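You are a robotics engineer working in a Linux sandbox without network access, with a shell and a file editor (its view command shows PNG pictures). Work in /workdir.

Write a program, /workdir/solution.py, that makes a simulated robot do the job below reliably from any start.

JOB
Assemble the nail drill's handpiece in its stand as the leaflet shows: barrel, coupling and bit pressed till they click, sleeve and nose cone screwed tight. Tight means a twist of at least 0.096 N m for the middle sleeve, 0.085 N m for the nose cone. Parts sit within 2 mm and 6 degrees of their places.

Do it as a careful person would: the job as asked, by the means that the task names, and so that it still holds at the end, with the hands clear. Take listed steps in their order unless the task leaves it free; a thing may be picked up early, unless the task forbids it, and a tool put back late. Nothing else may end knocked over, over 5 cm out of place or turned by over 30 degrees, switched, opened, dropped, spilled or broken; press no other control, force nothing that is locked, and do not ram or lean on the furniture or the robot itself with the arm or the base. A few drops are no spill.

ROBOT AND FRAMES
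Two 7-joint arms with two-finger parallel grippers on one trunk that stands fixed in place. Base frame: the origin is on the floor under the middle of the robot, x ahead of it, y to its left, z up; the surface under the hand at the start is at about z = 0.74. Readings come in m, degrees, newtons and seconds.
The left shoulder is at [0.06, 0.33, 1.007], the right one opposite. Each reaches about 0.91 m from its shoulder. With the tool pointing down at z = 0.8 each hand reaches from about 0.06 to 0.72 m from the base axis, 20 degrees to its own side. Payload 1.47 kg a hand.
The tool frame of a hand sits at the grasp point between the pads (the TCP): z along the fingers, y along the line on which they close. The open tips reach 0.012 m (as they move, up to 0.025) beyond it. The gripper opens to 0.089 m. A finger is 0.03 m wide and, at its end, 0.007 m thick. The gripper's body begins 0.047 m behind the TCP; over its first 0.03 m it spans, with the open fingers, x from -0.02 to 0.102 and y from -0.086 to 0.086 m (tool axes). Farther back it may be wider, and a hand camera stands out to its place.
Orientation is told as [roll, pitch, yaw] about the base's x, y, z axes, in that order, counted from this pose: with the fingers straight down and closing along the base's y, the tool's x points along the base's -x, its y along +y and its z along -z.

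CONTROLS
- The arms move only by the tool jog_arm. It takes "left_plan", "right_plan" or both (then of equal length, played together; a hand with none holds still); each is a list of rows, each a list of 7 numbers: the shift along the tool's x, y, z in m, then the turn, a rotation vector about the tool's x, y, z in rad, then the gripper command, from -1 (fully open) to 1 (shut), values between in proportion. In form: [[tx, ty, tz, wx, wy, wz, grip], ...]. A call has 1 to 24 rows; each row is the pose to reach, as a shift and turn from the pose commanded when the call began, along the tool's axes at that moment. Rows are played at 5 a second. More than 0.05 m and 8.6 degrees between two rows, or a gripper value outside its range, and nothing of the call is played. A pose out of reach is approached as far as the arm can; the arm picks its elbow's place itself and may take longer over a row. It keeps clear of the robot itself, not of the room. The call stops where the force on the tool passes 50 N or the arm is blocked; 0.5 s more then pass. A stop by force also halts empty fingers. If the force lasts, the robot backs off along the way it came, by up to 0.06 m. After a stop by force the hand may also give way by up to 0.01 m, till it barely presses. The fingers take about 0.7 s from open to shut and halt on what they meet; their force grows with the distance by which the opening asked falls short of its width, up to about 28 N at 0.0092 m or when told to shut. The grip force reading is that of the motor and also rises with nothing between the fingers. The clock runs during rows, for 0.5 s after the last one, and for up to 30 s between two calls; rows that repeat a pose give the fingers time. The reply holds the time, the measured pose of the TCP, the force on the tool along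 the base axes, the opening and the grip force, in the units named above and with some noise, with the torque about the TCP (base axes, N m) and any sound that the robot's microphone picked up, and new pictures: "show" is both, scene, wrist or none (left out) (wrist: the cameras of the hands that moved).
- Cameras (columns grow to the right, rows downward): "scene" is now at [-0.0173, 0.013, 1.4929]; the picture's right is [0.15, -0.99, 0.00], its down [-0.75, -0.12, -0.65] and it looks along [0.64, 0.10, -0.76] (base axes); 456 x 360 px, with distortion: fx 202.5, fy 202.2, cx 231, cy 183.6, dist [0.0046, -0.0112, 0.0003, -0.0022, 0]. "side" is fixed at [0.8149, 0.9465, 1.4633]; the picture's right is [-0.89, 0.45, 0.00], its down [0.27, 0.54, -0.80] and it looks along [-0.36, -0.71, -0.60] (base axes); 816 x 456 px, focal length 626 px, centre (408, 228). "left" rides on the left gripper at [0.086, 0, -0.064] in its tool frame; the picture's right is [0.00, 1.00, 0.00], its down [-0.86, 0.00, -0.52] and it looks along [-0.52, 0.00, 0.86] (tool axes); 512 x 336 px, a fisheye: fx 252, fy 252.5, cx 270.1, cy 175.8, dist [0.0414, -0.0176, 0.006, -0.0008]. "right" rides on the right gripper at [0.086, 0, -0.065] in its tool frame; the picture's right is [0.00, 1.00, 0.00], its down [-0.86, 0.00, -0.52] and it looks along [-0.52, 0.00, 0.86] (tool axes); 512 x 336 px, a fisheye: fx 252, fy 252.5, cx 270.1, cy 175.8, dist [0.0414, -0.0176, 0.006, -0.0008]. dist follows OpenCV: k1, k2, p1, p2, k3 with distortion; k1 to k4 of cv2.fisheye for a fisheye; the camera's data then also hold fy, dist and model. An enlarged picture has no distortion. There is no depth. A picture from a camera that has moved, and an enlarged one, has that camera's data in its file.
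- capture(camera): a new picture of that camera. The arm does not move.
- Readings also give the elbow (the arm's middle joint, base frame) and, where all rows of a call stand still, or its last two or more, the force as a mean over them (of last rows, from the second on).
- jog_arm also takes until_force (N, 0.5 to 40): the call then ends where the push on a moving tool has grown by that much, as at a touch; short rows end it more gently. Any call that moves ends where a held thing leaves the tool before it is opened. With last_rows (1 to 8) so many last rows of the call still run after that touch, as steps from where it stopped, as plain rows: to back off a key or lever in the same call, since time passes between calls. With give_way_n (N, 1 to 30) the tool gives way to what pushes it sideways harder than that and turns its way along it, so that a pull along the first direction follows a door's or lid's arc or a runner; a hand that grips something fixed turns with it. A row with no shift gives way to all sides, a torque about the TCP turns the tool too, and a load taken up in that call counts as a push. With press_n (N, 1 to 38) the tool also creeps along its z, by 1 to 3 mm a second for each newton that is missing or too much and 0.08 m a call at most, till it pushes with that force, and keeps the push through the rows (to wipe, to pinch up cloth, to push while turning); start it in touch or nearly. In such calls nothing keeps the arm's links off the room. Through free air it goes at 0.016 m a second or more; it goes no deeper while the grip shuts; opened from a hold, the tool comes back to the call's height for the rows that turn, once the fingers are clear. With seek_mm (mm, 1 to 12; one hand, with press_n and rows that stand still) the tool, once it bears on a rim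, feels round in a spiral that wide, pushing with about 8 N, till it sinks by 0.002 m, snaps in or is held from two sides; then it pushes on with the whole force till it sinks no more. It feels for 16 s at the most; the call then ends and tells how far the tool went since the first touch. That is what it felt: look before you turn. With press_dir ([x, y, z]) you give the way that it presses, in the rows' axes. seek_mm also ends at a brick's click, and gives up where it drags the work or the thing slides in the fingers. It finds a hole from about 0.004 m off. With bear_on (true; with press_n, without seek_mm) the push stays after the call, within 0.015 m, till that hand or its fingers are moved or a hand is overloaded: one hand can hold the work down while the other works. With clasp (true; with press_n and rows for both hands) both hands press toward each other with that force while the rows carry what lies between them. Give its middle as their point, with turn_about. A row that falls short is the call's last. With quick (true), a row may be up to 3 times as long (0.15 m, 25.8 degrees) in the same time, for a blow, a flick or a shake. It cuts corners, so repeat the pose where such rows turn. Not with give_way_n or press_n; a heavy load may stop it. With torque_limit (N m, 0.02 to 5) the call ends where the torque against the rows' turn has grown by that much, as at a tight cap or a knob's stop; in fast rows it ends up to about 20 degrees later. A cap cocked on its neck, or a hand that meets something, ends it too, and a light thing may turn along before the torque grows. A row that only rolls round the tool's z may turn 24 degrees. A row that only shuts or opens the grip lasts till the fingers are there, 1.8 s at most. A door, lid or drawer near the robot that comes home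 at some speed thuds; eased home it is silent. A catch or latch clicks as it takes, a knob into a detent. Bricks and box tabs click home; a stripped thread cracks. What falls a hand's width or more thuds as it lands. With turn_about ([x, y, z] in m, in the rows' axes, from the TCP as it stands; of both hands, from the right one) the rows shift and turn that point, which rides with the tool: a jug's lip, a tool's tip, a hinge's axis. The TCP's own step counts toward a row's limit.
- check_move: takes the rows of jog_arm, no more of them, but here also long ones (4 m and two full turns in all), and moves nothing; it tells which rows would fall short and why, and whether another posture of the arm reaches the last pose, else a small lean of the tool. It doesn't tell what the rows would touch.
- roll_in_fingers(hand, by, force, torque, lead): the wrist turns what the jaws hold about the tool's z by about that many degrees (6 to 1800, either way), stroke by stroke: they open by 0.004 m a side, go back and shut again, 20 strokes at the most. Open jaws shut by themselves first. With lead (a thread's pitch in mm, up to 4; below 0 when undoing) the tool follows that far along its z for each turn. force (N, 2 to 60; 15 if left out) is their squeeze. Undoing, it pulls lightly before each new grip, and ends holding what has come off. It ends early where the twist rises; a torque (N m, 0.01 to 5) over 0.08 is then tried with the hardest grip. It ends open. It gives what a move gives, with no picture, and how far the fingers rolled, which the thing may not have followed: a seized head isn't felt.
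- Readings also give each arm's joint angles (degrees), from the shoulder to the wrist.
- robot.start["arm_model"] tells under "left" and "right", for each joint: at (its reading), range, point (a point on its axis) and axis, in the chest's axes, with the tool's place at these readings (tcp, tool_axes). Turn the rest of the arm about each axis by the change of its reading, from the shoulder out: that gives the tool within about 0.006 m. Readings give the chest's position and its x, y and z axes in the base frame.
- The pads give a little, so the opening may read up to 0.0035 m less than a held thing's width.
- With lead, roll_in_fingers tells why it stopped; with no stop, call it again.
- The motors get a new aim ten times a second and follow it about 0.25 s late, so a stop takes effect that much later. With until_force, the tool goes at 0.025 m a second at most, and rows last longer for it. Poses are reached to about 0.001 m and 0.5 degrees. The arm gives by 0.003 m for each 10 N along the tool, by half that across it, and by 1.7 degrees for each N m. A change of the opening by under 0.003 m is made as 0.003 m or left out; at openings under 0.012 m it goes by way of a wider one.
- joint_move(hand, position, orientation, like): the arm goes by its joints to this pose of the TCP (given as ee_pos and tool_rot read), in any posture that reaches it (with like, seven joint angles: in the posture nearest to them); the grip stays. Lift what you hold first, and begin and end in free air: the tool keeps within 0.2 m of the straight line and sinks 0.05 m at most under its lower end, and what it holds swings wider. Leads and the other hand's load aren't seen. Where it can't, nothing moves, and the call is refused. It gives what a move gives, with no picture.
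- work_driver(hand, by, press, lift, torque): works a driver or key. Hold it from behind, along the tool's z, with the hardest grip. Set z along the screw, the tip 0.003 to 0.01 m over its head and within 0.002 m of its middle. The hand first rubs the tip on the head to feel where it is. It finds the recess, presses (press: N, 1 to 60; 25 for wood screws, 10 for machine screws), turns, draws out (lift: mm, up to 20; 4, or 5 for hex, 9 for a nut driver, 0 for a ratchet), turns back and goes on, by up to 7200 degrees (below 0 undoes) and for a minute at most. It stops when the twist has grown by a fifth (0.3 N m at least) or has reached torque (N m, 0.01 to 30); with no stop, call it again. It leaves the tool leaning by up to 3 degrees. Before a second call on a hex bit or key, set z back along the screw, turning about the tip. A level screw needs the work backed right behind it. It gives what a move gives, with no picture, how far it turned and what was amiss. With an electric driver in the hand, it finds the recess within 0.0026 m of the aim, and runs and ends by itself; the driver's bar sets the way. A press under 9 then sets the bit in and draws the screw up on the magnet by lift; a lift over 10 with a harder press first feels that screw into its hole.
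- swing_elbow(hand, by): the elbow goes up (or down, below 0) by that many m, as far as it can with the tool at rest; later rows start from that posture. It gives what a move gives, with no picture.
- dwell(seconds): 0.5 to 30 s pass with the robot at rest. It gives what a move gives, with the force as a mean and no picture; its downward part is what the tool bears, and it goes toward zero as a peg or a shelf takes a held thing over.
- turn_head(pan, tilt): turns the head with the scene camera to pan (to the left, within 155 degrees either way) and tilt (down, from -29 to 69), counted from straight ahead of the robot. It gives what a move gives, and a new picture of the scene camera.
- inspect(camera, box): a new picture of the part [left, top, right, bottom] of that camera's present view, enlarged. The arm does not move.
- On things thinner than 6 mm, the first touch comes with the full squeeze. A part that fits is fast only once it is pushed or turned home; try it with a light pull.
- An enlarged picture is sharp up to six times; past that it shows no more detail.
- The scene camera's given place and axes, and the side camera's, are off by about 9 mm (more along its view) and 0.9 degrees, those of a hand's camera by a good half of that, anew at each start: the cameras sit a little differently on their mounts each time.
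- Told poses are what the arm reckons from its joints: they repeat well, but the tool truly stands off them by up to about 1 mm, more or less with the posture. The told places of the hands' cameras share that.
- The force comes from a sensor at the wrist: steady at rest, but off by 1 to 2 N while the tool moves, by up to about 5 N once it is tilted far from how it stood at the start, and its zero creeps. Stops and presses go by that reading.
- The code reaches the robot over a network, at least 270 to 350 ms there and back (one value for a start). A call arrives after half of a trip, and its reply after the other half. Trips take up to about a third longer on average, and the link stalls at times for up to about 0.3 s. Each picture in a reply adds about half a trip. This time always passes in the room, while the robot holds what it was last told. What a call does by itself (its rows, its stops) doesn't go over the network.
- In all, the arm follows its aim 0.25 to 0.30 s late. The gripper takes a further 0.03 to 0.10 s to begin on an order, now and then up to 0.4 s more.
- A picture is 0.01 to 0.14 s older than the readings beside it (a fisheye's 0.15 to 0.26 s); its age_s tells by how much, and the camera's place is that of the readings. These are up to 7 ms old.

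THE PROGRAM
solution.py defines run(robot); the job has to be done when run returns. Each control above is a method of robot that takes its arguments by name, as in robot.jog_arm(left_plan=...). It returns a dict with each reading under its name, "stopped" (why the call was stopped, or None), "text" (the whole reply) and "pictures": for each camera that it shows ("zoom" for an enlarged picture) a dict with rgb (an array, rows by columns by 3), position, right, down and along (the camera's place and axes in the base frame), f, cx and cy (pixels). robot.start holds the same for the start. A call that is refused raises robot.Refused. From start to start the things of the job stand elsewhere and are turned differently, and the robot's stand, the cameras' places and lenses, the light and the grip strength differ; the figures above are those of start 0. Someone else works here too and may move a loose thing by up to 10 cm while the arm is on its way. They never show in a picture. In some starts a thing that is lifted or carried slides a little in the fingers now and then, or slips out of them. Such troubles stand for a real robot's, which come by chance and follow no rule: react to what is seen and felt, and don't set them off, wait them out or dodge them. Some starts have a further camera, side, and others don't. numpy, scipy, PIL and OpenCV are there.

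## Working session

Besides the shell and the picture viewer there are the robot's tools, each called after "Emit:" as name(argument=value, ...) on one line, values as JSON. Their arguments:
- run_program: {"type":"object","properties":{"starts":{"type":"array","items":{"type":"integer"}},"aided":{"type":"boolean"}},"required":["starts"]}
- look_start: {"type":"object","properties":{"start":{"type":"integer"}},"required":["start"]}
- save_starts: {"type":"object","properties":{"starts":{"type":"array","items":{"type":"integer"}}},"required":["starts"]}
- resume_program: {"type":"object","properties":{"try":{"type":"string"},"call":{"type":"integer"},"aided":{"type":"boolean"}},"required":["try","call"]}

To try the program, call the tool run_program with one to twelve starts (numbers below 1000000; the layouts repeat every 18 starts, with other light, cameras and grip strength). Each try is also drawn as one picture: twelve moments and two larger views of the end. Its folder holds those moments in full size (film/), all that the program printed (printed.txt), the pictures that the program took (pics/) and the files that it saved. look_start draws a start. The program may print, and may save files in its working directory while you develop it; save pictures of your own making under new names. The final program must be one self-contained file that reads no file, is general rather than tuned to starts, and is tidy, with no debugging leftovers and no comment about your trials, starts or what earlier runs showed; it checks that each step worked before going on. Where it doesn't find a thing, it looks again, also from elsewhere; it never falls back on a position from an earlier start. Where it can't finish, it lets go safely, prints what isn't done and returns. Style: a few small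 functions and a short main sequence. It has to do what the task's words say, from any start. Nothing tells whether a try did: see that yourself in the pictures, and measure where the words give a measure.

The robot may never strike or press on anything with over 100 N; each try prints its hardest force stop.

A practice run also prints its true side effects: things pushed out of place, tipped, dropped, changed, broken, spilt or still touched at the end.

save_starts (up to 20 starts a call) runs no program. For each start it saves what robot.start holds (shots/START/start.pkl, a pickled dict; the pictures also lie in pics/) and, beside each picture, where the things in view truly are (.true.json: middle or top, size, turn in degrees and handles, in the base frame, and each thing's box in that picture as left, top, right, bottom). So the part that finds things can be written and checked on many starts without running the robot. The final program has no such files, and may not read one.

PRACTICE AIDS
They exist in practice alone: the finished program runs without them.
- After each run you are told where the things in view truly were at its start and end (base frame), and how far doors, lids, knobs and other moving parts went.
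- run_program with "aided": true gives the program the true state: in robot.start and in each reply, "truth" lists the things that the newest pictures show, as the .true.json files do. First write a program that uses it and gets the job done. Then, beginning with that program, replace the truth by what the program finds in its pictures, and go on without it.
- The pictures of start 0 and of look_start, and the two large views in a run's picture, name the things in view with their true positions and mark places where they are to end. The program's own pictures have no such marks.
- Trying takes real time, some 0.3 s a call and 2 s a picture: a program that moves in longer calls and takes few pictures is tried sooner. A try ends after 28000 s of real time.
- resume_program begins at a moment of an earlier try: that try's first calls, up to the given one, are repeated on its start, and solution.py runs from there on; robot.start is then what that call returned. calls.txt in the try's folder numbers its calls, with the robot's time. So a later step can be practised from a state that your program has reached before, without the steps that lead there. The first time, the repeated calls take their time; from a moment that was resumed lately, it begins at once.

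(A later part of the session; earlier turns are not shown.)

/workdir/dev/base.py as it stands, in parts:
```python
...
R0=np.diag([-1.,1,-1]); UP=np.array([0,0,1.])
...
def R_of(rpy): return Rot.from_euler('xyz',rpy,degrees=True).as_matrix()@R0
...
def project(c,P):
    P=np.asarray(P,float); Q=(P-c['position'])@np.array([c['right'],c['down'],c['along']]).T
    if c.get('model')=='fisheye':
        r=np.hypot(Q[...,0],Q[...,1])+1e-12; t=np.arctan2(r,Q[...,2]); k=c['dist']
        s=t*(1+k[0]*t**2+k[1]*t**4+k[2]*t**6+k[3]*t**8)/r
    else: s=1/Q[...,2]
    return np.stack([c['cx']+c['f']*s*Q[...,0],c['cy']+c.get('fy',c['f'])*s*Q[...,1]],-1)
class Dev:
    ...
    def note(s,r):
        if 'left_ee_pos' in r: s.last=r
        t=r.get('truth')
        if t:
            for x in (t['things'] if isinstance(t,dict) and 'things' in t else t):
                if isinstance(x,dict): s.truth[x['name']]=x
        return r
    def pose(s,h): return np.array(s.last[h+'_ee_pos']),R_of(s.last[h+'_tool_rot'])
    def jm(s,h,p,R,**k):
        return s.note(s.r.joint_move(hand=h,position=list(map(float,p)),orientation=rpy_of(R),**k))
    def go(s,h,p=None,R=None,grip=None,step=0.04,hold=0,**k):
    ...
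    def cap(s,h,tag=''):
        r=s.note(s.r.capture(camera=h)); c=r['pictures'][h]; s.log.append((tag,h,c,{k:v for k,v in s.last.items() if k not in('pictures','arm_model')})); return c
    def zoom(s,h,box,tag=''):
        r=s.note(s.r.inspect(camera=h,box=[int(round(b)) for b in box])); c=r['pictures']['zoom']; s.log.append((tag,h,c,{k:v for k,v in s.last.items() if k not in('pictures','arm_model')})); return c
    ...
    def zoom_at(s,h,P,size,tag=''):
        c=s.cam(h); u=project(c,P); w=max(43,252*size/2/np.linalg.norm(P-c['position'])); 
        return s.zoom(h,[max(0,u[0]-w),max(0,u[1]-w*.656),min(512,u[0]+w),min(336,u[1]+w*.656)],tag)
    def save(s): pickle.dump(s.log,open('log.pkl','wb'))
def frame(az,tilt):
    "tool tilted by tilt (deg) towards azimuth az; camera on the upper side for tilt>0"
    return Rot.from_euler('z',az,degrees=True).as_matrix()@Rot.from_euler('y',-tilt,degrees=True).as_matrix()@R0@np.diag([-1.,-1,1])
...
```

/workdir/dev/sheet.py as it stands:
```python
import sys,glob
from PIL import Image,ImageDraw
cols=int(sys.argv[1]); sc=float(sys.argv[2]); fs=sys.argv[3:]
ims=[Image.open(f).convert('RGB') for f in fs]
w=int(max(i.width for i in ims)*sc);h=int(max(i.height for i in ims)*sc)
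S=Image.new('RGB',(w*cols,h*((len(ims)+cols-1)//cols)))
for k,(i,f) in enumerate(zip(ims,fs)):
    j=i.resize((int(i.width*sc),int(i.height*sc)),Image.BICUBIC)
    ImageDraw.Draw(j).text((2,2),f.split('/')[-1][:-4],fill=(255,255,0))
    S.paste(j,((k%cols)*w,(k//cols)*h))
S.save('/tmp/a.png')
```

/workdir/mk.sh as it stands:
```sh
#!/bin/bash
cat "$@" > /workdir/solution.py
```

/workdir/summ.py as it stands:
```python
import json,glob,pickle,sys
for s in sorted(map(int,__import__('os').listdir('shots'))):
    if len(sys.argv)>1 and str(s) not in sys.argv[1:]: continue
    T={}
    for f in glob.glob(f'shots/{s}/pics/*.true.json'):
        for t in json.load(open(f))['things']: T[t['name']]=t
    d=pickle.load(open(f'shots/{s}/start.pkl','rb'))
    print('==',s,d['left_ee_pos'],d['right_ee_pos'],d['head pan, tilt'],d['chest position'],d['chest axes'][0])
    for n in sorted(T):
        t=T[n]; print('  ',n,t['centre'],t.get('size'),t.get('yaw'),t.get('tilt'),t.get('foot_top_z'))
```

View /tmp/a.png

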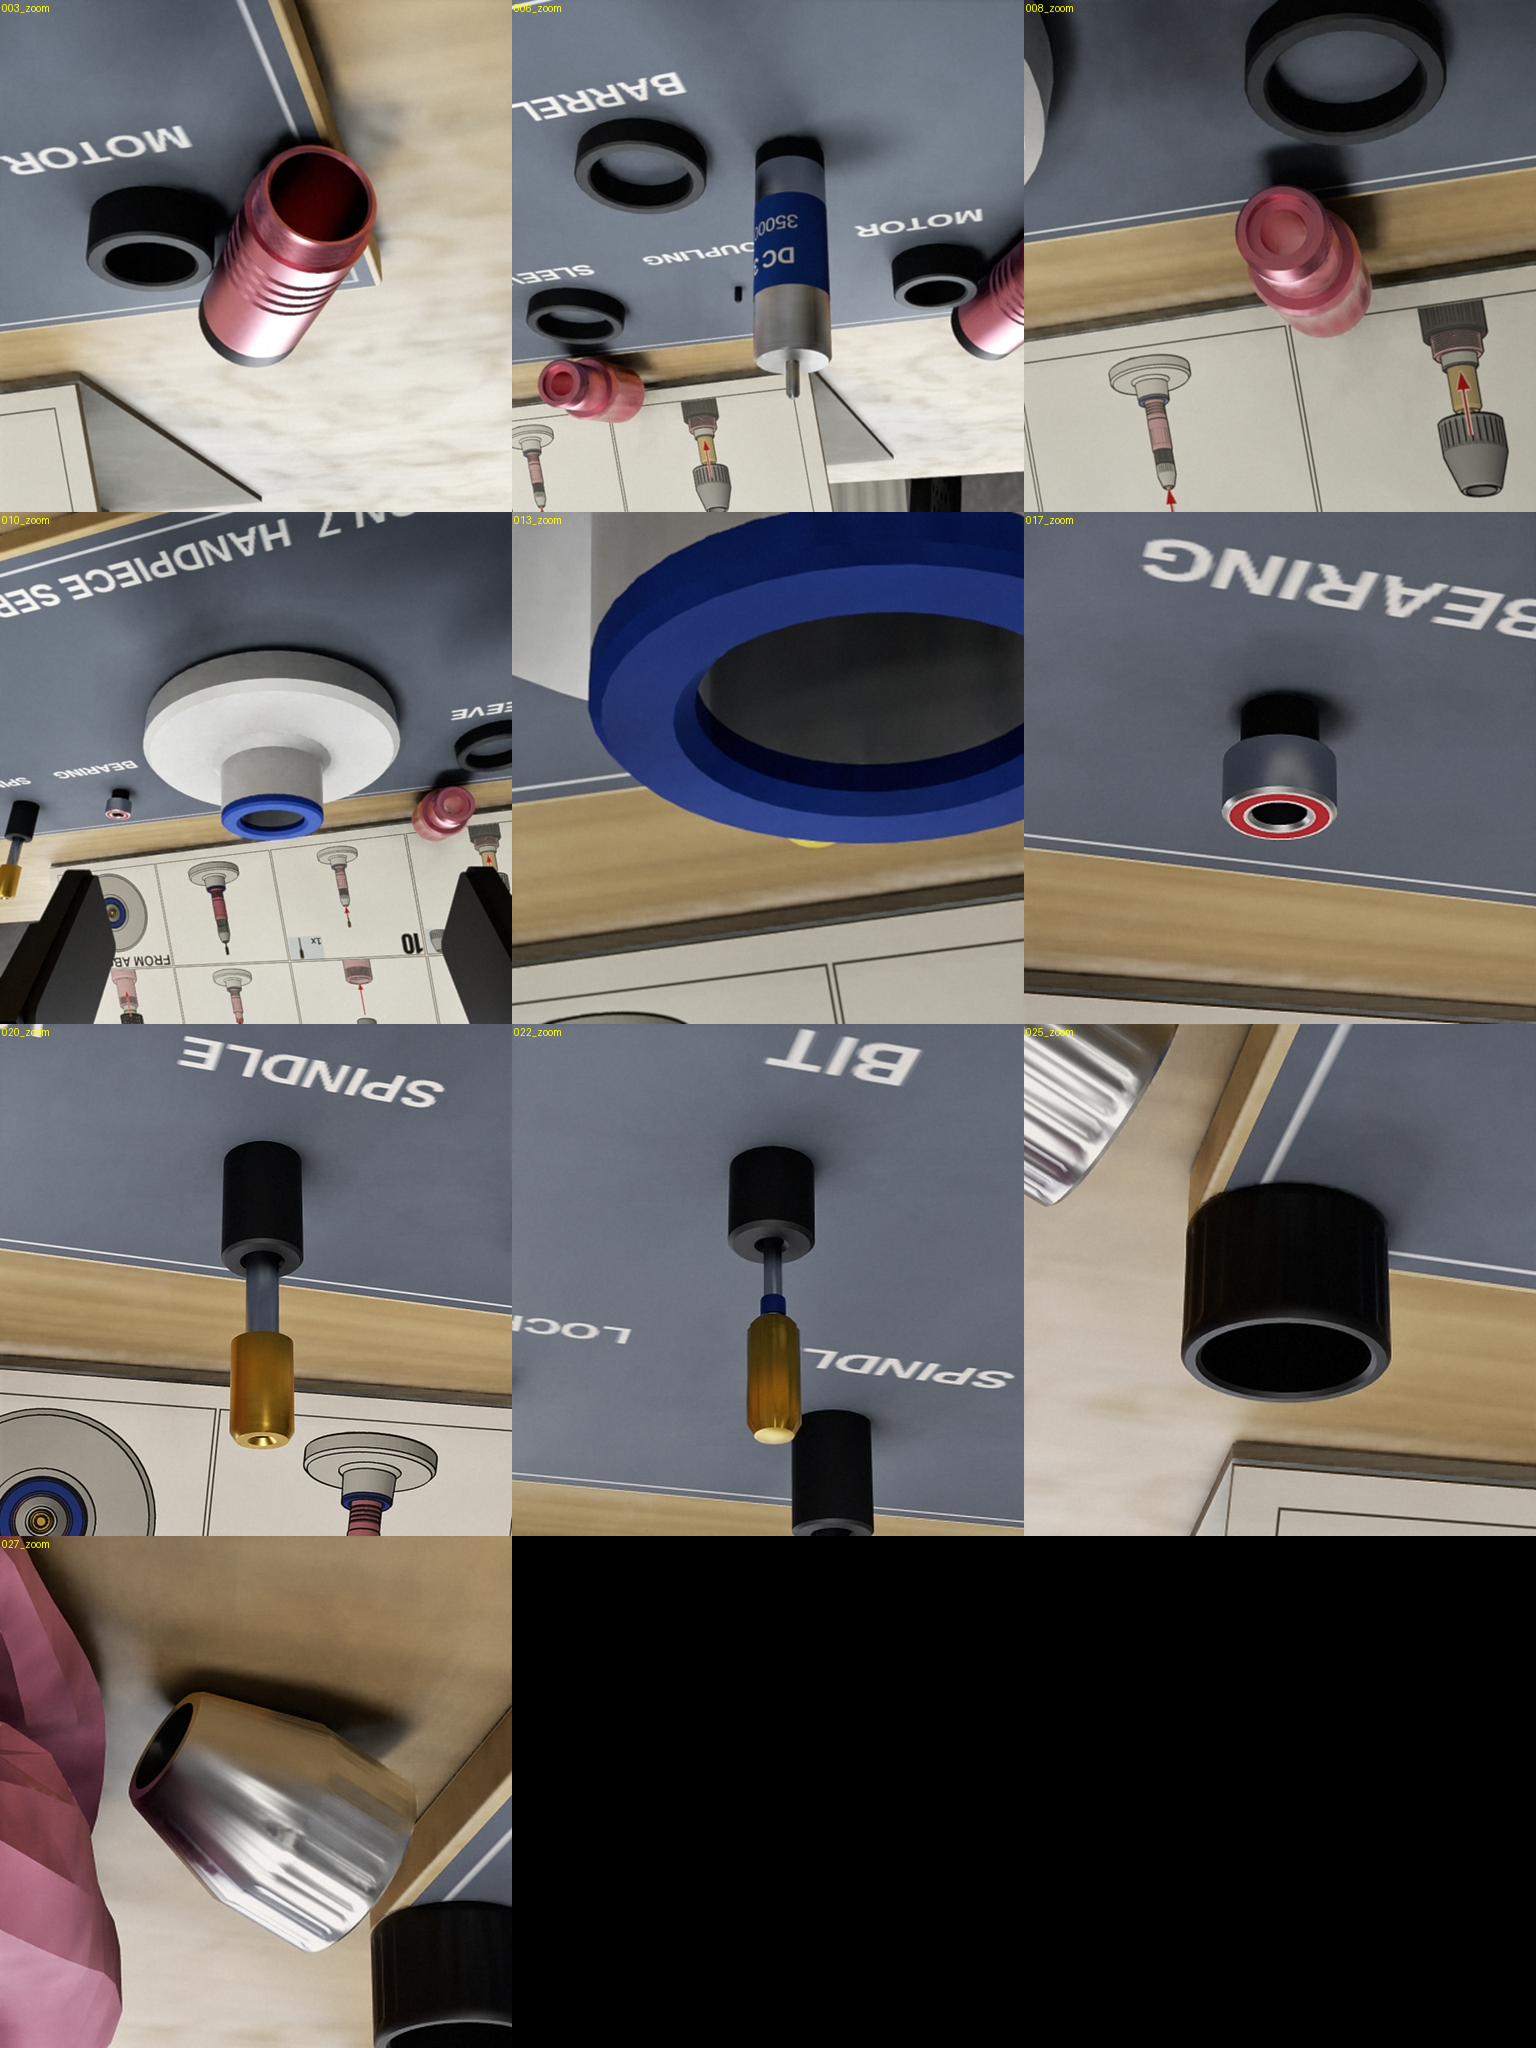

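```bash
cd /workdir; rm /tmp/a.png; python3 - <<'E'
import pickle,numpy as np,cv2,json,os
exec(open('dev/base.py').read())
ims=[]
for s in range(18):
    d=pickle.load(open(f'shots/{s}/start.pkl','rb'))
    P=d['pictures']
    k='side' if 'side' in P else 'scene'
    c=P[k]
    T={t['name']:t for t in json.load(open(f'shots/{s}/pics/000_{k}.true.json'))['things']}
    b=project(c,[t['centre'] for n,t in T.items() if n!='leaflet']); x0,y0=b.min(0);x1,y1=b.max(0)
    cx,cy=(x0+x1)/2,(y0+y1)/2; w=max(x1-x0,(y1-y0)*4/3)*1.35; k=400/w
    im=cv2.warpAffine(c['rgb'],np.array([[k,0,200-k*cx],[0,k,150-k*cy]]),(400,300),flags=cv2.INTER_CUBIC)
    cv2.putText(im,str(s),(5,20),0,0.7,(255,255,0),2)
    ims.append(im)
ims+= [ims[0]*0]*2
cv2.imwrite('/tmp/a.png',np.vstack([np.hstack(ims[i:i+4]) for i in range(0,20,4)])[...,::-1])
E
```

```text
(no output)
```

View /tmp/a.png

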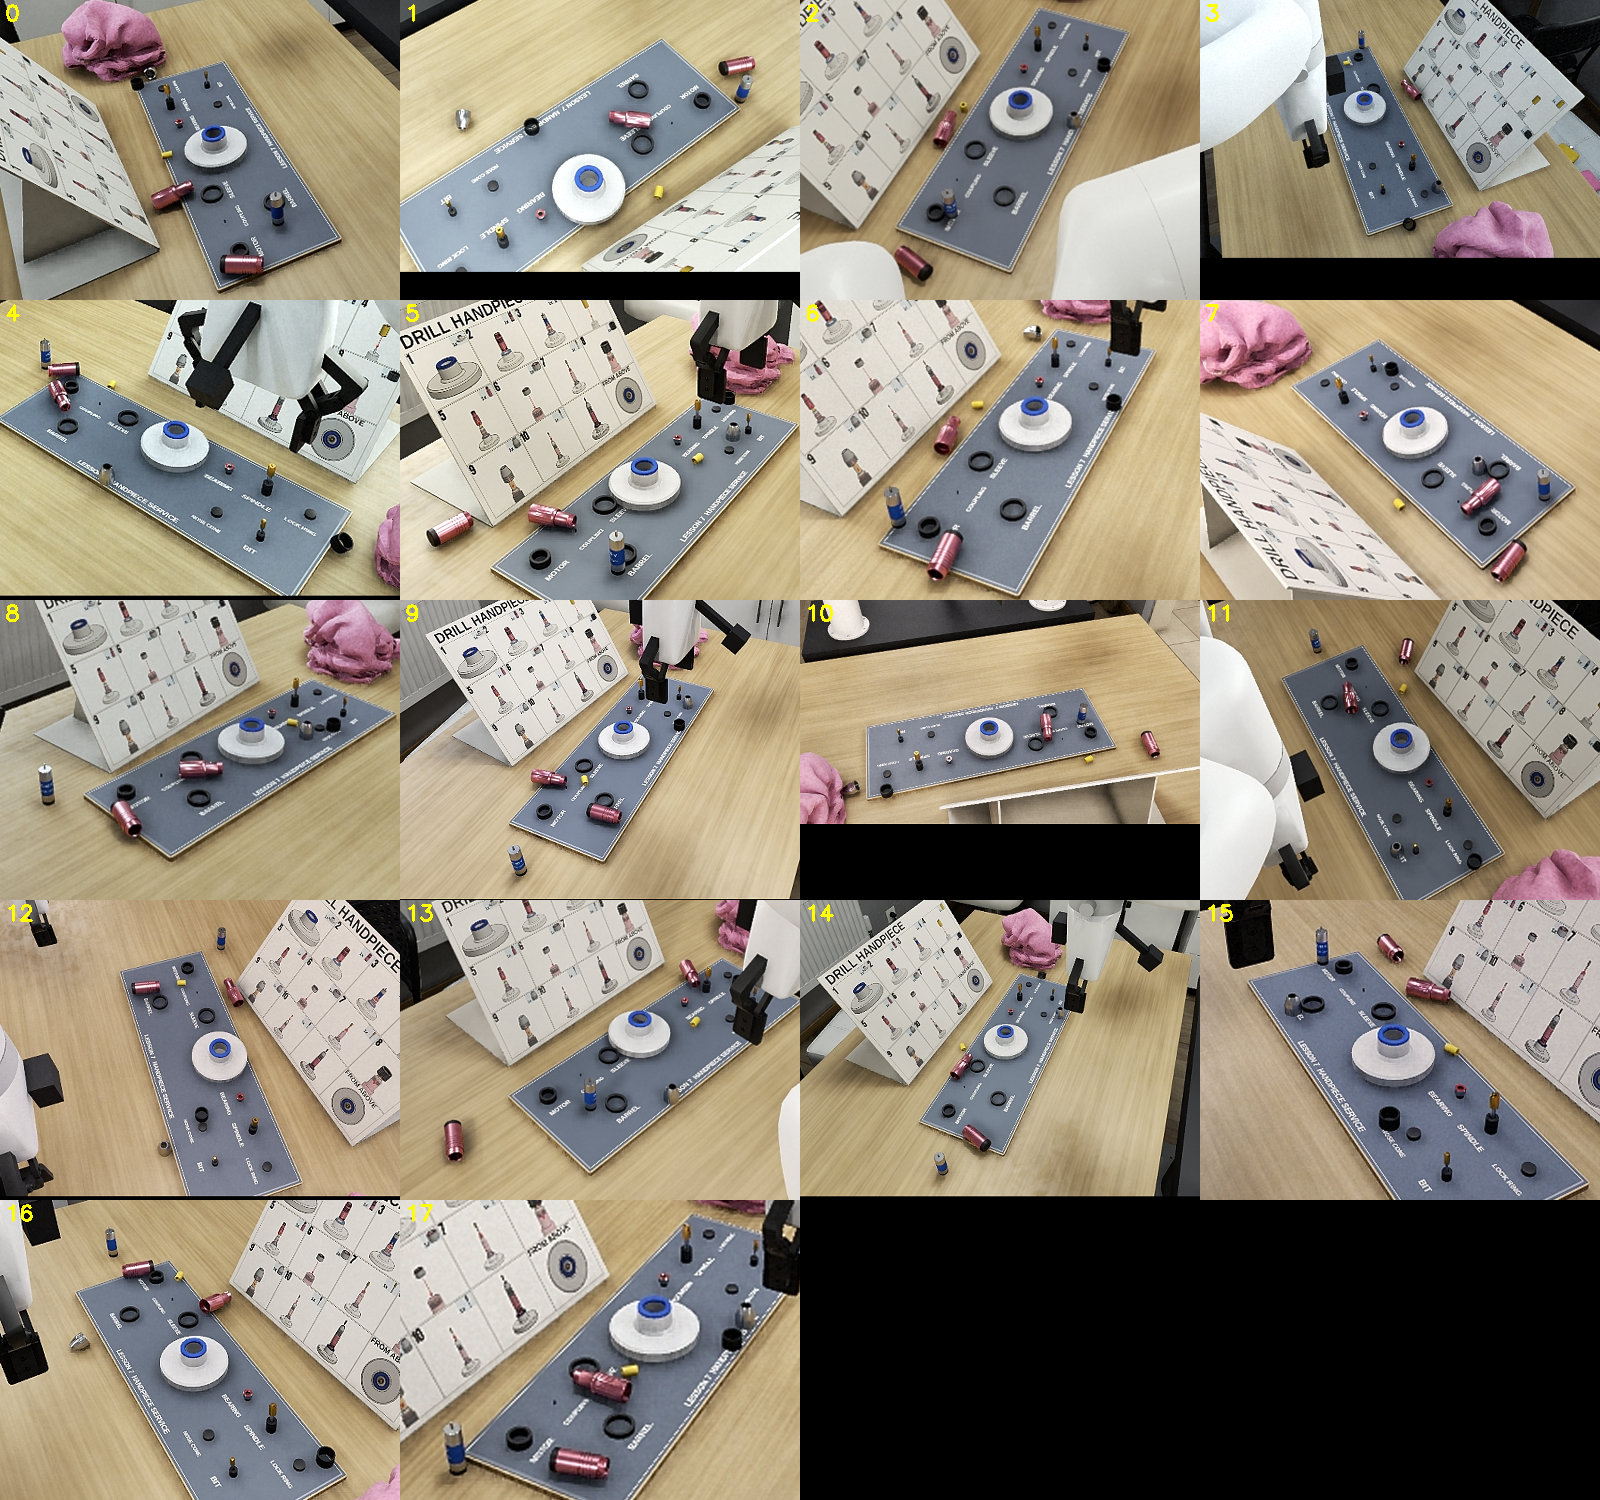

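```bash
cd /workdir; cat >> dev/base.py <<'E'
_out=open('out.txt','w') if __name__!='__main__' else None
def say(*a):
    s=' '.join(str(np.round(x,4).tolist()) if isinstance(x,(np.ndarray,float)) else str(x) for x in a)
    print(s,file=_out,flush=True)
E
cat > dev/e2.py <<'E'
def run(robot):
    d=Dev(robot)
    P=np.array([0.45,0.05,0.95])
    d.jm('right',[0.4,-0.35,1.0],R0)
    # left gripper down, closing along base y ; right camera looks from -y
    for yaw in (0,90):
        d.jm('left',P,R_of([0,0,yaw]))
        R=frame(90,121)
        R=frame(90,59)@np.diag([-1.,-1,1])
        Q=P+[0,0,0.05]
        cam=Q-0.33*(R@[-0.516,0,0.8565]); p=cam-R@[0.086,0,-0.0645]
        d.jm('right',p,R)
        say(d.pose('right'),d.last['right_joint angles'])
        if yaw==0: d.cap('right','wide')
        for g in ((-1,1) if yaw==0 else (-1,0,0.5,1)):
            r=d.go('left',grip=g,hold=4); say(g,r['left_width'],r['left_ee_pos'],r['left_tool_rot'],r['left_finger_force'])
            d.zoom_at('right',P+[0,0,0.02],0.16 if yaw else 0.12,f'y{yaw} g{g}')
    d.jm('right',[0.4,-0.35,1.0],R0)
    d.jm('left',[0.45,0.2,0.9],R0)
    for g in (-1,0.4,1):
        r=d.go('left',grip=g,hold=4); say(g,r['left_width']); d.cap('left',f'own{g}')
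    d.zoom('left',[190,190,350,336],'ownzoom')
    for i in range(6):
        p0,_=d.pose('left'); r=robot.jog_arm(left_plan=[[0,0,0,0,0,0,1]]); d.note(r); say('still',r['left_ee_pos'],r['left_tool_rot'])
    for v in ([0.0003,0,0],[0.0003,0,0],[0.0003,0,0],[-0.0003,0,0],[-0.0003,0,0],[0,0.0003,0],[0,0.0003,0],[0,-.0003,0],[0,0,0.0003],[0,0,0.0003],[0.04,0,0],[0,0,0],[0,0.04,0],[0,0,0],[0,0,-.04],[0,0,0]):
        r=robot.jog_arm(left_plan=[v+[0,0,0,1]]); d.note(r); say(v,r['left_ee_pos'],r['left_tool_rot'],r['time'],r['left_contact_force'])
    say(r['text']); say(list(r))
    r=robot.check_move(left_plan=[[-0.5,0,0,0,0,0,1]]); say(r['text']); say(list(r))
    d.save()
E
./mk.sh dev/base.py dev/e2.py
```

```text
(no output)
```

Emit:
run_program(starts=[0])

```text
start 0: the program ran to its end; ended at 77 s after 50 calls; force stops 0; side effects: none; picture: runs/004_start0/film.png
truly, at the start (base frame, m): handpiece stand middle [0.652, 0.15, 0.772], turned -90.0 degrees; drill motor middle [0.617, 0.354, 0.783], turned -39.0 degrees; ball bearing middle [0.692, 0.05, 0.76], turned -90.0 degrees; chuck spindle middle [0.692, -0.015, 0.777], turned -90.0 degrees; lock ring middle [0.735, -0.118, 0.758], turned -78.0 degrees; handpiece barrel middle [0.698, 0.413, 0.762], turned -119.0 degrees; shaft coupling middle [0.735, 0.124, 0.755], turned -99.0 degrees; middle sleeve middle [0.749, 0.228, 0.761], turned -5.0 degrees; nose cone middle [0.699, -0.158, 0.752], turned 168.0 degrees; carbide barrel bit middle [0.606, -0.05, 0.769], turned -90.0 degrees; pink t-shirt middle [0.749, -0.267, 0.784], its own corners (two of the hem, then the upper outer ends) [[0.655, -0.275, 0.743], [0.759, -0.249, 0.742], [0.668, -0.396, 0.752], [0.68, -0.208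, 0.741]], the middle of its top edge [0.859, -0.299, 0.745], 12% lying open; handpiece lesson board middle [0.642, 0.15, 0.755], turned -90.0 degrees
truly, at the end (base frame, m): handpiece stand middle [0.652, 0.15, 0.772], turned -90.0 degrees; drill motor middle [0.617, 0.354, 0.783], turned -39.0 degrees; ball bearing middle [0.692, 0.05, 0.76], turned -90.0 degrees; chuck spindle middle [0.692, -0.015, 0.777], turned -90.0 degrees; lock ring middle [0.735, -0.118, 0.758], turned -78.0 degrees; handpiece barrel middle [0.698, 0.413, 0.762], turned -119.0 degrees; shaft coupling middle [0.735, 0.124, 0.755], turned -99.0 degrees; middle sleeve middle [0.749, 0.228, 0.761], turned -5.0 degrees; nose cone middle [0.699, -0.158, 0.752], turned 168.0 degrees; carbide barrel bit middle [0.606, -0.05, 0.769], turned -90.0 degrees; handpiece lesson board middle [0.642, 0.15, 0.755], turned -90.0 degrees; pink t-shirt middle [0.749, -0.267, 0.784], its own corners (two of the hem, then the upper outer ends) [[0.655, -0.275, 0.743], [0.759, -0.249, 0.742], [0.668, -0.396, 0.752], [0.68, -0.208, 0.741]], the middle of its top edge [0.859, -0.299, 0.745], 12% lying open
```

```bash
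cd /workdir; R=$(ls -d runs/* | tail -1); cat $R/out.txt | grep -v "^right_\|^left_\|^chest\|^head"; python3 dev/sheet.py 4 0.8 $(ls $R/pics/*.png | grep -v /000_)
```

```text
(array([ 0.4496, -0.1805,  1.0401]), array([[-3.57470452e-03, -9.99989884e-01, -2.72992855e-03],
       [-5.12030387e-01, -5.14566893e-04,  8.58967181e-01],
       [-8.58959897e-01,  4.46836024e-03, -5.12023368e-01]])) [-8.7, -11.7, 1.0, 131.9, 59.7, 81.1, 60.3]
-1 0.0888 [0.4498, 0.0495, 0.9499] [0.1, 0.0, 0.0] 0.0
1 0.0 [0.4498, 0.0495, 0.9499] [0.1, 0.0, 0.0] 22.4
(array([ 0.4497, -0.1804,  1.0401]), array([[-2.68103792e-03, -9.99993321e-01, -2.48379125e-03],
       [-5.12035846e-01, -7.60704191e-04,  8.58963744e-01],
       [-8.58959897e-01,  3.57470452e-03, -5.12030387e-01]])) [-8.7, -11.7, 1.0, 131.9, 59.7, 81.1, 60.3]
-1 0.0888 [0.4502, 0.0502, 0.9499] [0.2, 0.1, 90.0] 0.0
0 0.0439 [0.4502, 0.0502, 0.9499] [0.2, 0.1, 90.0] 0.0
0.5 0.0221 [0.4502, 0.0502, 0.9499] [0.2, 0.1, 90.0] 0.0
1 0.0 [0.4502, 0.0502, 0.9499] [0.2, 0.1, 90.0] 21.9
-1 0.0888
0.4 0.0265
1 0.0
still [0.4497, 0.2, 0.9001] [0.0, 0.1, 0.0]
still [0.4497, 0.2, 0.9001] [0.0, 0.1, 0.0]
still [0.4497, 0.2, 0.9001] [0.0, 0.1, 0.0]
still [0.4497, 0.2, 0.9001] [0.0, 0.1, 0.0]
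still [0.4497, 0.2, 0.9001] [0.0, 0.1, 0.0]
still [0.4497, 0.2, 0.9001] [0.0, 0.1, 0.0]
[0.0003, 0, 0] [0.4497, 0.2, 0.9001] [0.0, 0.1, 0.0] 59.9 [-0.4, 0.0, 0.2]
[0.0003, 0, 0] [0.4497, 0.2, 0.9001] [0.0, 0.1, 0.0] 61.0 [-0.5, -0.1, 0.3]
[0.0003, 0, 0] [0.4489, 0.1997, 0.9001] [0.0, 0.1, 0.0] 62.2 [-0.3, -0.2, 0.1]
[-0.0003, 0, 0] [0.4489, 0.1998, 0.9001] [0.0, 0.1, 0.0] 63.3 [-0.2, -0.2, 0.1]
[-0.0003, 0, 0] [0.4499, 0.2, 0.9004] [0.0, 0.1, 0.0] 64.4 [-0.2, 0.1, 0.3]
[0, 0.0003, 0] [0.4498, 0.1999, 0.9004] [0.0, 0.1, 0.0] 65.5 [-0.3, 0.0, 0.2]
[0, 0.0003, 0] [0.4498, 0.1999, 0.9004] [0.0, 0.1, 0.0] 66.7 [-0.4, 0.0, 0.3]
[0, -0.0003, 0] [0.4498, 0.1999, 0.9004] [0.0, 0.1, 0.0] 67.8 [-0.2, 0.0, 0.4]
[0, 0, 0.0003] [0.4498, 0.1999, 0.9004] [0.0, 0.1, 0.0] 68.9 [-0.3, 0.1, 0.3]
[0, 0, 0.0003] [0.45, 0.2001, 0.8993] [0.0, 0.1, 0.0] 70.1 [-0.3, -0.2, -0.2]
[0.04, 0, 0] [0.4097, 0.2003, 0.8994] [0.0, 0.0, 0.0] 71.2 [-0.3, -0.3, -0.3]
[0, 0, 0] [0.4102, 0.2002, 0.8993] [0.0, 0.1, 0.0] 72.4 [-0.4, -0.1, -0.2]
[0, 0.04, 0] [0.4094, 0.2405, 0.8993] [-0.1, 0.1, 0.0] 73.5 [-0.5, -0.3, 0.1]
[0, 0, 0] [0.4097, 0.24, 0.8994] [0.0, 0.1, 0.0] 74.6 [-0.5, -0.3, 0.0]
[0, 0, -0.04] [0.4095, 0.2399, 0.9394] [0.0, 0.0, 0.0] 75.7 [-0.6, 0.3, 0.3]
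[0, 0, 0] [0.4094, 0.2401, 0.939] [0.0, 0.1, 0.0] 76.8 [-0.5, 0.1, 0.3]
time: 76.8
left joints allow a turn about the tool's z of: [20.0, -350.0]
['stopped', 'text', 'time', 'left_ee_pos', 'left_tool_rot', 'left_contact_force', 'left_mean force', 'left_moment', 'left_width', 'left_finger_force', 'left_joint angles', 'left_elbow', 'right_ee_pos', 'right_tool_rot', 'right_contact_force', 'right_mean force', 'right_moment', 'right_width', 'right_finger_force', 'right_joint angles', 'right_elbow', "left joints allow a turn about the tool's z of", 'chest position', 'chest axes', 'head pan, tilt', 'pictures']
left hand would fall short: row 1 (row 1: joint 7 at its end (1 is at the shoulder); short by 0.156 m and 0.0 degrees; no clear posture reaches the last pose from here)
['stopped', 'text', 'left hand would fall short', 'pictures']
```

View /tmp/a.png

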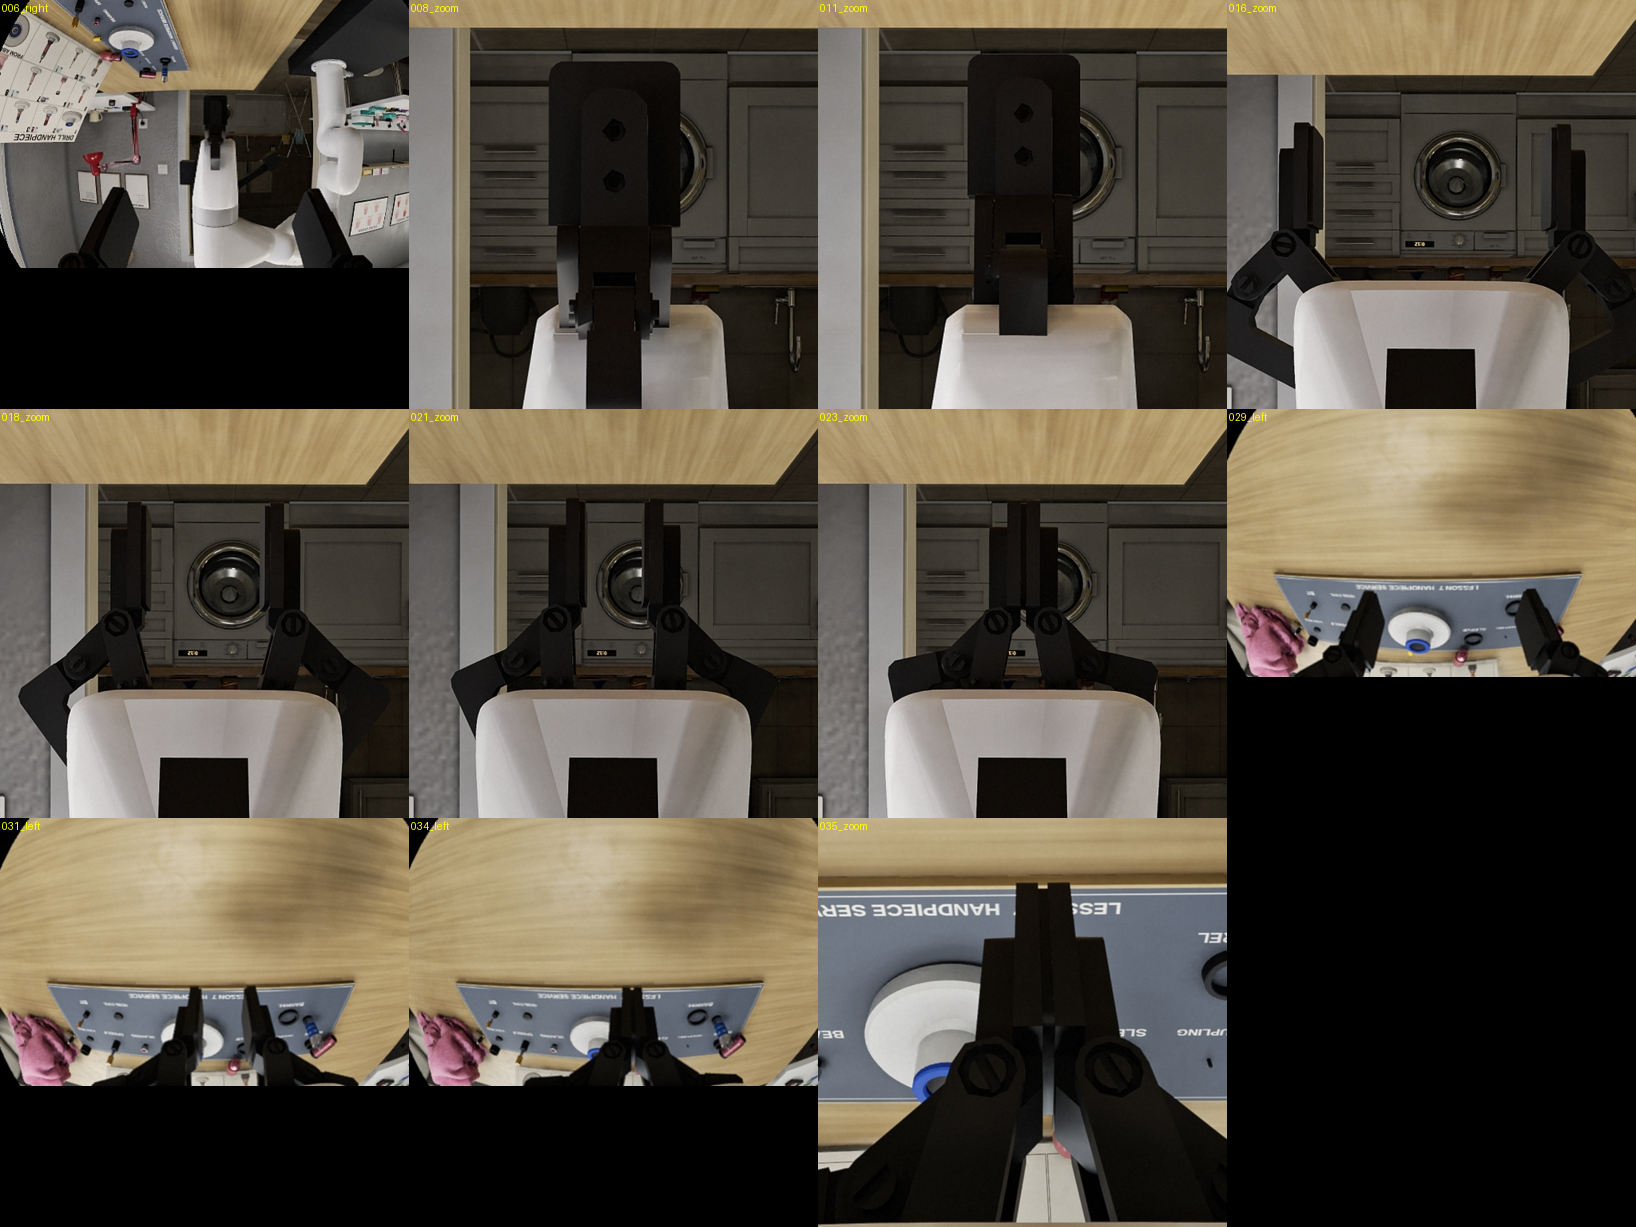

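```bash
cd /workdir
cat > dev/10_geom.py <<'E'
import itertools

import cv2
import numpy as np
from scipy.spatial.transform import Rotation

MM = 0.001
UP = np.array([0.0, 0.0, 1.0])
TOOL_DOWN = np.diag([-1.0, 1.0, -1.0])
RANDOM = np.random.default_rng(0)
norm = np.linalg.norm


class Trouble(Exception):
    """A step did not work out."""


# ---------------------------------------------------------------- geometry

def unit(v):
    return np.asarray(v, float) / norm(v, axis=-1, keepdims=True)


def heading(azimuth, elevation=0.0):
    a, e = np.radians(azimuth), np.radians(elevation)
    return np.array([np.cos(a) * np.cos(e), np.sin(a) * np.cos(e), np.sin(e)])


def azimuth_of(v):
    return np.degrees(np.arctan2(v[1], v[0]))


def angle(a, b):
    return np.degrees(np.arccos(np.clip(unit(a) @ unit(b), -1, 1)))


def pose(place=(0, 0, 0), axes=np.eye(3)):
    matrix = np.eye(4)
    matrix[:3, :3], matrix[:3, 3] = axes, place
    return matrix


def turn(axis, degrees):
    return pose(axes=Rotation.from_rotvec(np.radians(degrees) * unit(axis)).as_matrix())


def twist(six):
    """The pose for a shift and a rotation vector."""
    return pose(six[:3], Rotation.from_rotvec(six[3:6]).as_matrix())


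def along(place, axis, toward=(0.8, 0.6, 0.01)):
    """The pose at a place whose z is the axis and whose x points as nearly as it can toward a direction."""
    y = unit(np.cross(axis, toward))
    return pose(place, np.column_stack([np.cross(y, unit(axis)), y, unit(axis)]))


def inverse(matrix):
    return np.linalg.inv(matrix)


def apply(matrix, points):
    """Points moved by one pose or by each of several."""
    points = np.asarray(points, float)
    shift = matrix[..., :3, 3]
    return points @ np.swapaxes(matrix[..., :3, :3], -1, -2) + (shift[..., None, :] if points.ndim > 1 else shift)


def grid(*ranges):
    return np.array(list(itertools.product(*ranges)), float)

E
cat > dev/kin.py <<'E'

class Chain:
    """The kinematics of one arm, for many postures at once."""

    def __init__(self, model, chest):
        self.zero, self.limits = np.radians(model["at"]), np.radians(model["range"])
        self.points, self.axes = apply(chest, model["point"]), unit(model["axis"]) @ chest[:3, :3].T
        self.tool = chest @ pose(model["tcp"], Rotation.from_matrix(np.transpose(model["tool_axes"])).as_matrix())

    def forward(self, joints):
        """The tool's poses, and a point on each joint's axis with its direction."""
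        link, points, axes = np.tile(np.eye(4), (len(joints), 1, 1)), [], []
        for point, axis, turned in zip(self.points, self.axes, (joints - self.zero).T):
            points.append(apply(link, point))
            axes.append(link[:, :3, :3] @ axis)
            step = np.tile(np.eye(4), (len(joints), 1, 1))
            step[:, :3, :3] = Rotation.from_rotvec(turned[:, None] * axis).as_matrix()
            step[:, :3, 3] = point - step[:, :3, :3] @ point
            link = link @ step
        return link @ self.tool, np.stack(points, 1), np.stack(axes, 1)

    def solve(self, goals, joints, steps=30):
        """Postures near the given ones that reach the goals, and whether they do."""
        for _ in range(steps):
            tool, points, axes = self.forward(joints)
            spin = Rotation.from_matrix(goals[:, :3, :3] @ tool[:, :3, :3].transpose(0, 2, 1), assume_valid=True).as_rotvec()
            error = np.hstack([goals[:, :3, 3] - tool[:, :3, 3], 0.3 * spin])
            rates = np.concatenate([np.cross(axes, tool[:, None, :3, 3] - points), 0.3 * axes], 2)
            change = (rates @ np.linalg.solve(rates.transpose(0, 2, 1) @ rates + 3e-4 * np.eye(6), error[..., None]))[..., 0]
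            joints = joints + change / np.maximum(1, 2.5 * abs(change).max(1, keepdims=True))
            joints = np.clip(joints, self.limits[:, 0] + 0.15, self.limits[:, 1] - 0.15)
        return joints, norm(error, axis=1) < 0.5 * MM
E
sed -i 's/, assume_valid=True//' dev/kin.py
cat > /tmp/t.py <<'E'
exec(open('dev/10_geom.py').read()); exec(open('dev/kin.py').read())
import pickle,time
d=pickle.load(open('shots/0/start.pkl','rb'))
chest=pose(d['chest position'],np.transpose(d['chest axes']))
for h in ('left','right'):
    c=Chain(d['arm_model'][h],chest)
    T,P,A=c.forward(np.zeros((1,7))); print(h,T[0].round(3)[:3].tolist(),P[0].round(3).tolist(),A[0].round(2).tolist())
L=pickle.load(open('runs/003_start0/log.pkl','rb'))
for tag,h,cam,r in L[::3]:
    c=Chain(d['arm_model'][h],chest)
    T,P,A=c.forward(np.radians([r[h+'_joint angles']])); print((T[0,:3,3]-r[h+'_ee_pos']).round(4))
c=Chain(d['arm_model']['right'],chest)
for z in (0.77,0.85,0.92,0.97):
    xs=np.arange(0.55,0.8,0.005)
    G=np.array([pose([0.06+x,-0.33,z],turn(UP,180)[:3,:3]@TOOL_DOWN) for x in xs])
    t=time.time();q,ok=c.solve(G,np.tile(np.radians([0,20,0,100,0,80,0]),(len(G),1)),60)
    i=np.where(ok)[0][-1]; print(z,xs[i],np.degrees(q[i]).round(),time.time()-t)
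E
python3 /tmp/t.py
```

```text
left [[-1.0, 0.0, 0.0, -0.041], [-0.0, -1.0, 0.0, 0.33], [0.0, 0.0, 1.0, 1.889]] [[0.06, 0.33, 1.007], [0.06, 0.33, 1.007], [0.06, 0.33, 1.3], [0.112, 0.33, 1.3], [0.035, 0.33, 1.642], [0.035, 0.33, 1.642], [-0.041, 0.33, 1.74]] [[0.0, 0.0, -1.0], [-0.0, 1.0, 0.0], [-0.0, 0.0, -1.0], [-0.0, 1.0, -0.0], [0.0, -0.0, -1.0], [-0.0, 1.0, -0.0], [-0.0, -0.0, -1.0]]
right [[-1.0, 0.001, -0.0, -0.041], [-0.001, -1.0, 0.0, -0.33], [-0.0, 0.0, 1.0, 1.889]] [[0.06, -0.33, 1.007], [0.06, -0.33, 1.007], [0.06, -0.33, 1.3], [0.113, -0.33, 1.3], [0.035, -0.33, 1.642], [0.035, -0.33, 1.642], [-0.041, -0.33, 1.74]] [[0.0, 0.0, 1.0], [-0.0, 1.0, 0.0], [-0.0, 0.0, 1.0], [-0.0, 1.0, -0.0], [-0.0, 0.0, 1.0], [-0.0, 1.0, -0.0], [-0.0, 0.0, 1.0]]
[-0.0002  0.0003 -0.0002]
[-0.0001  0.0006 -0.0003]
[0.0005 0.0002 0.0006]
[-0.0001  0.0002 -0.0008]
0.77 0.7250000000000002 [-0. 79. -0. 23.  0. 78. -0.] 0.028500795364379883
0.85 0.7150000000000002 [-0. 65. -0. 35.  0. 80. -0.] 0.02930140495300293
0.92 0.7050000000000002 [-0. 65. -0. 24.  0. 91. -0.] 0.02889704704284668
0.97 0.6900000000000002 [-0. 60. -0. 25.  0. 95. -0.] 0.02812790870666504
```

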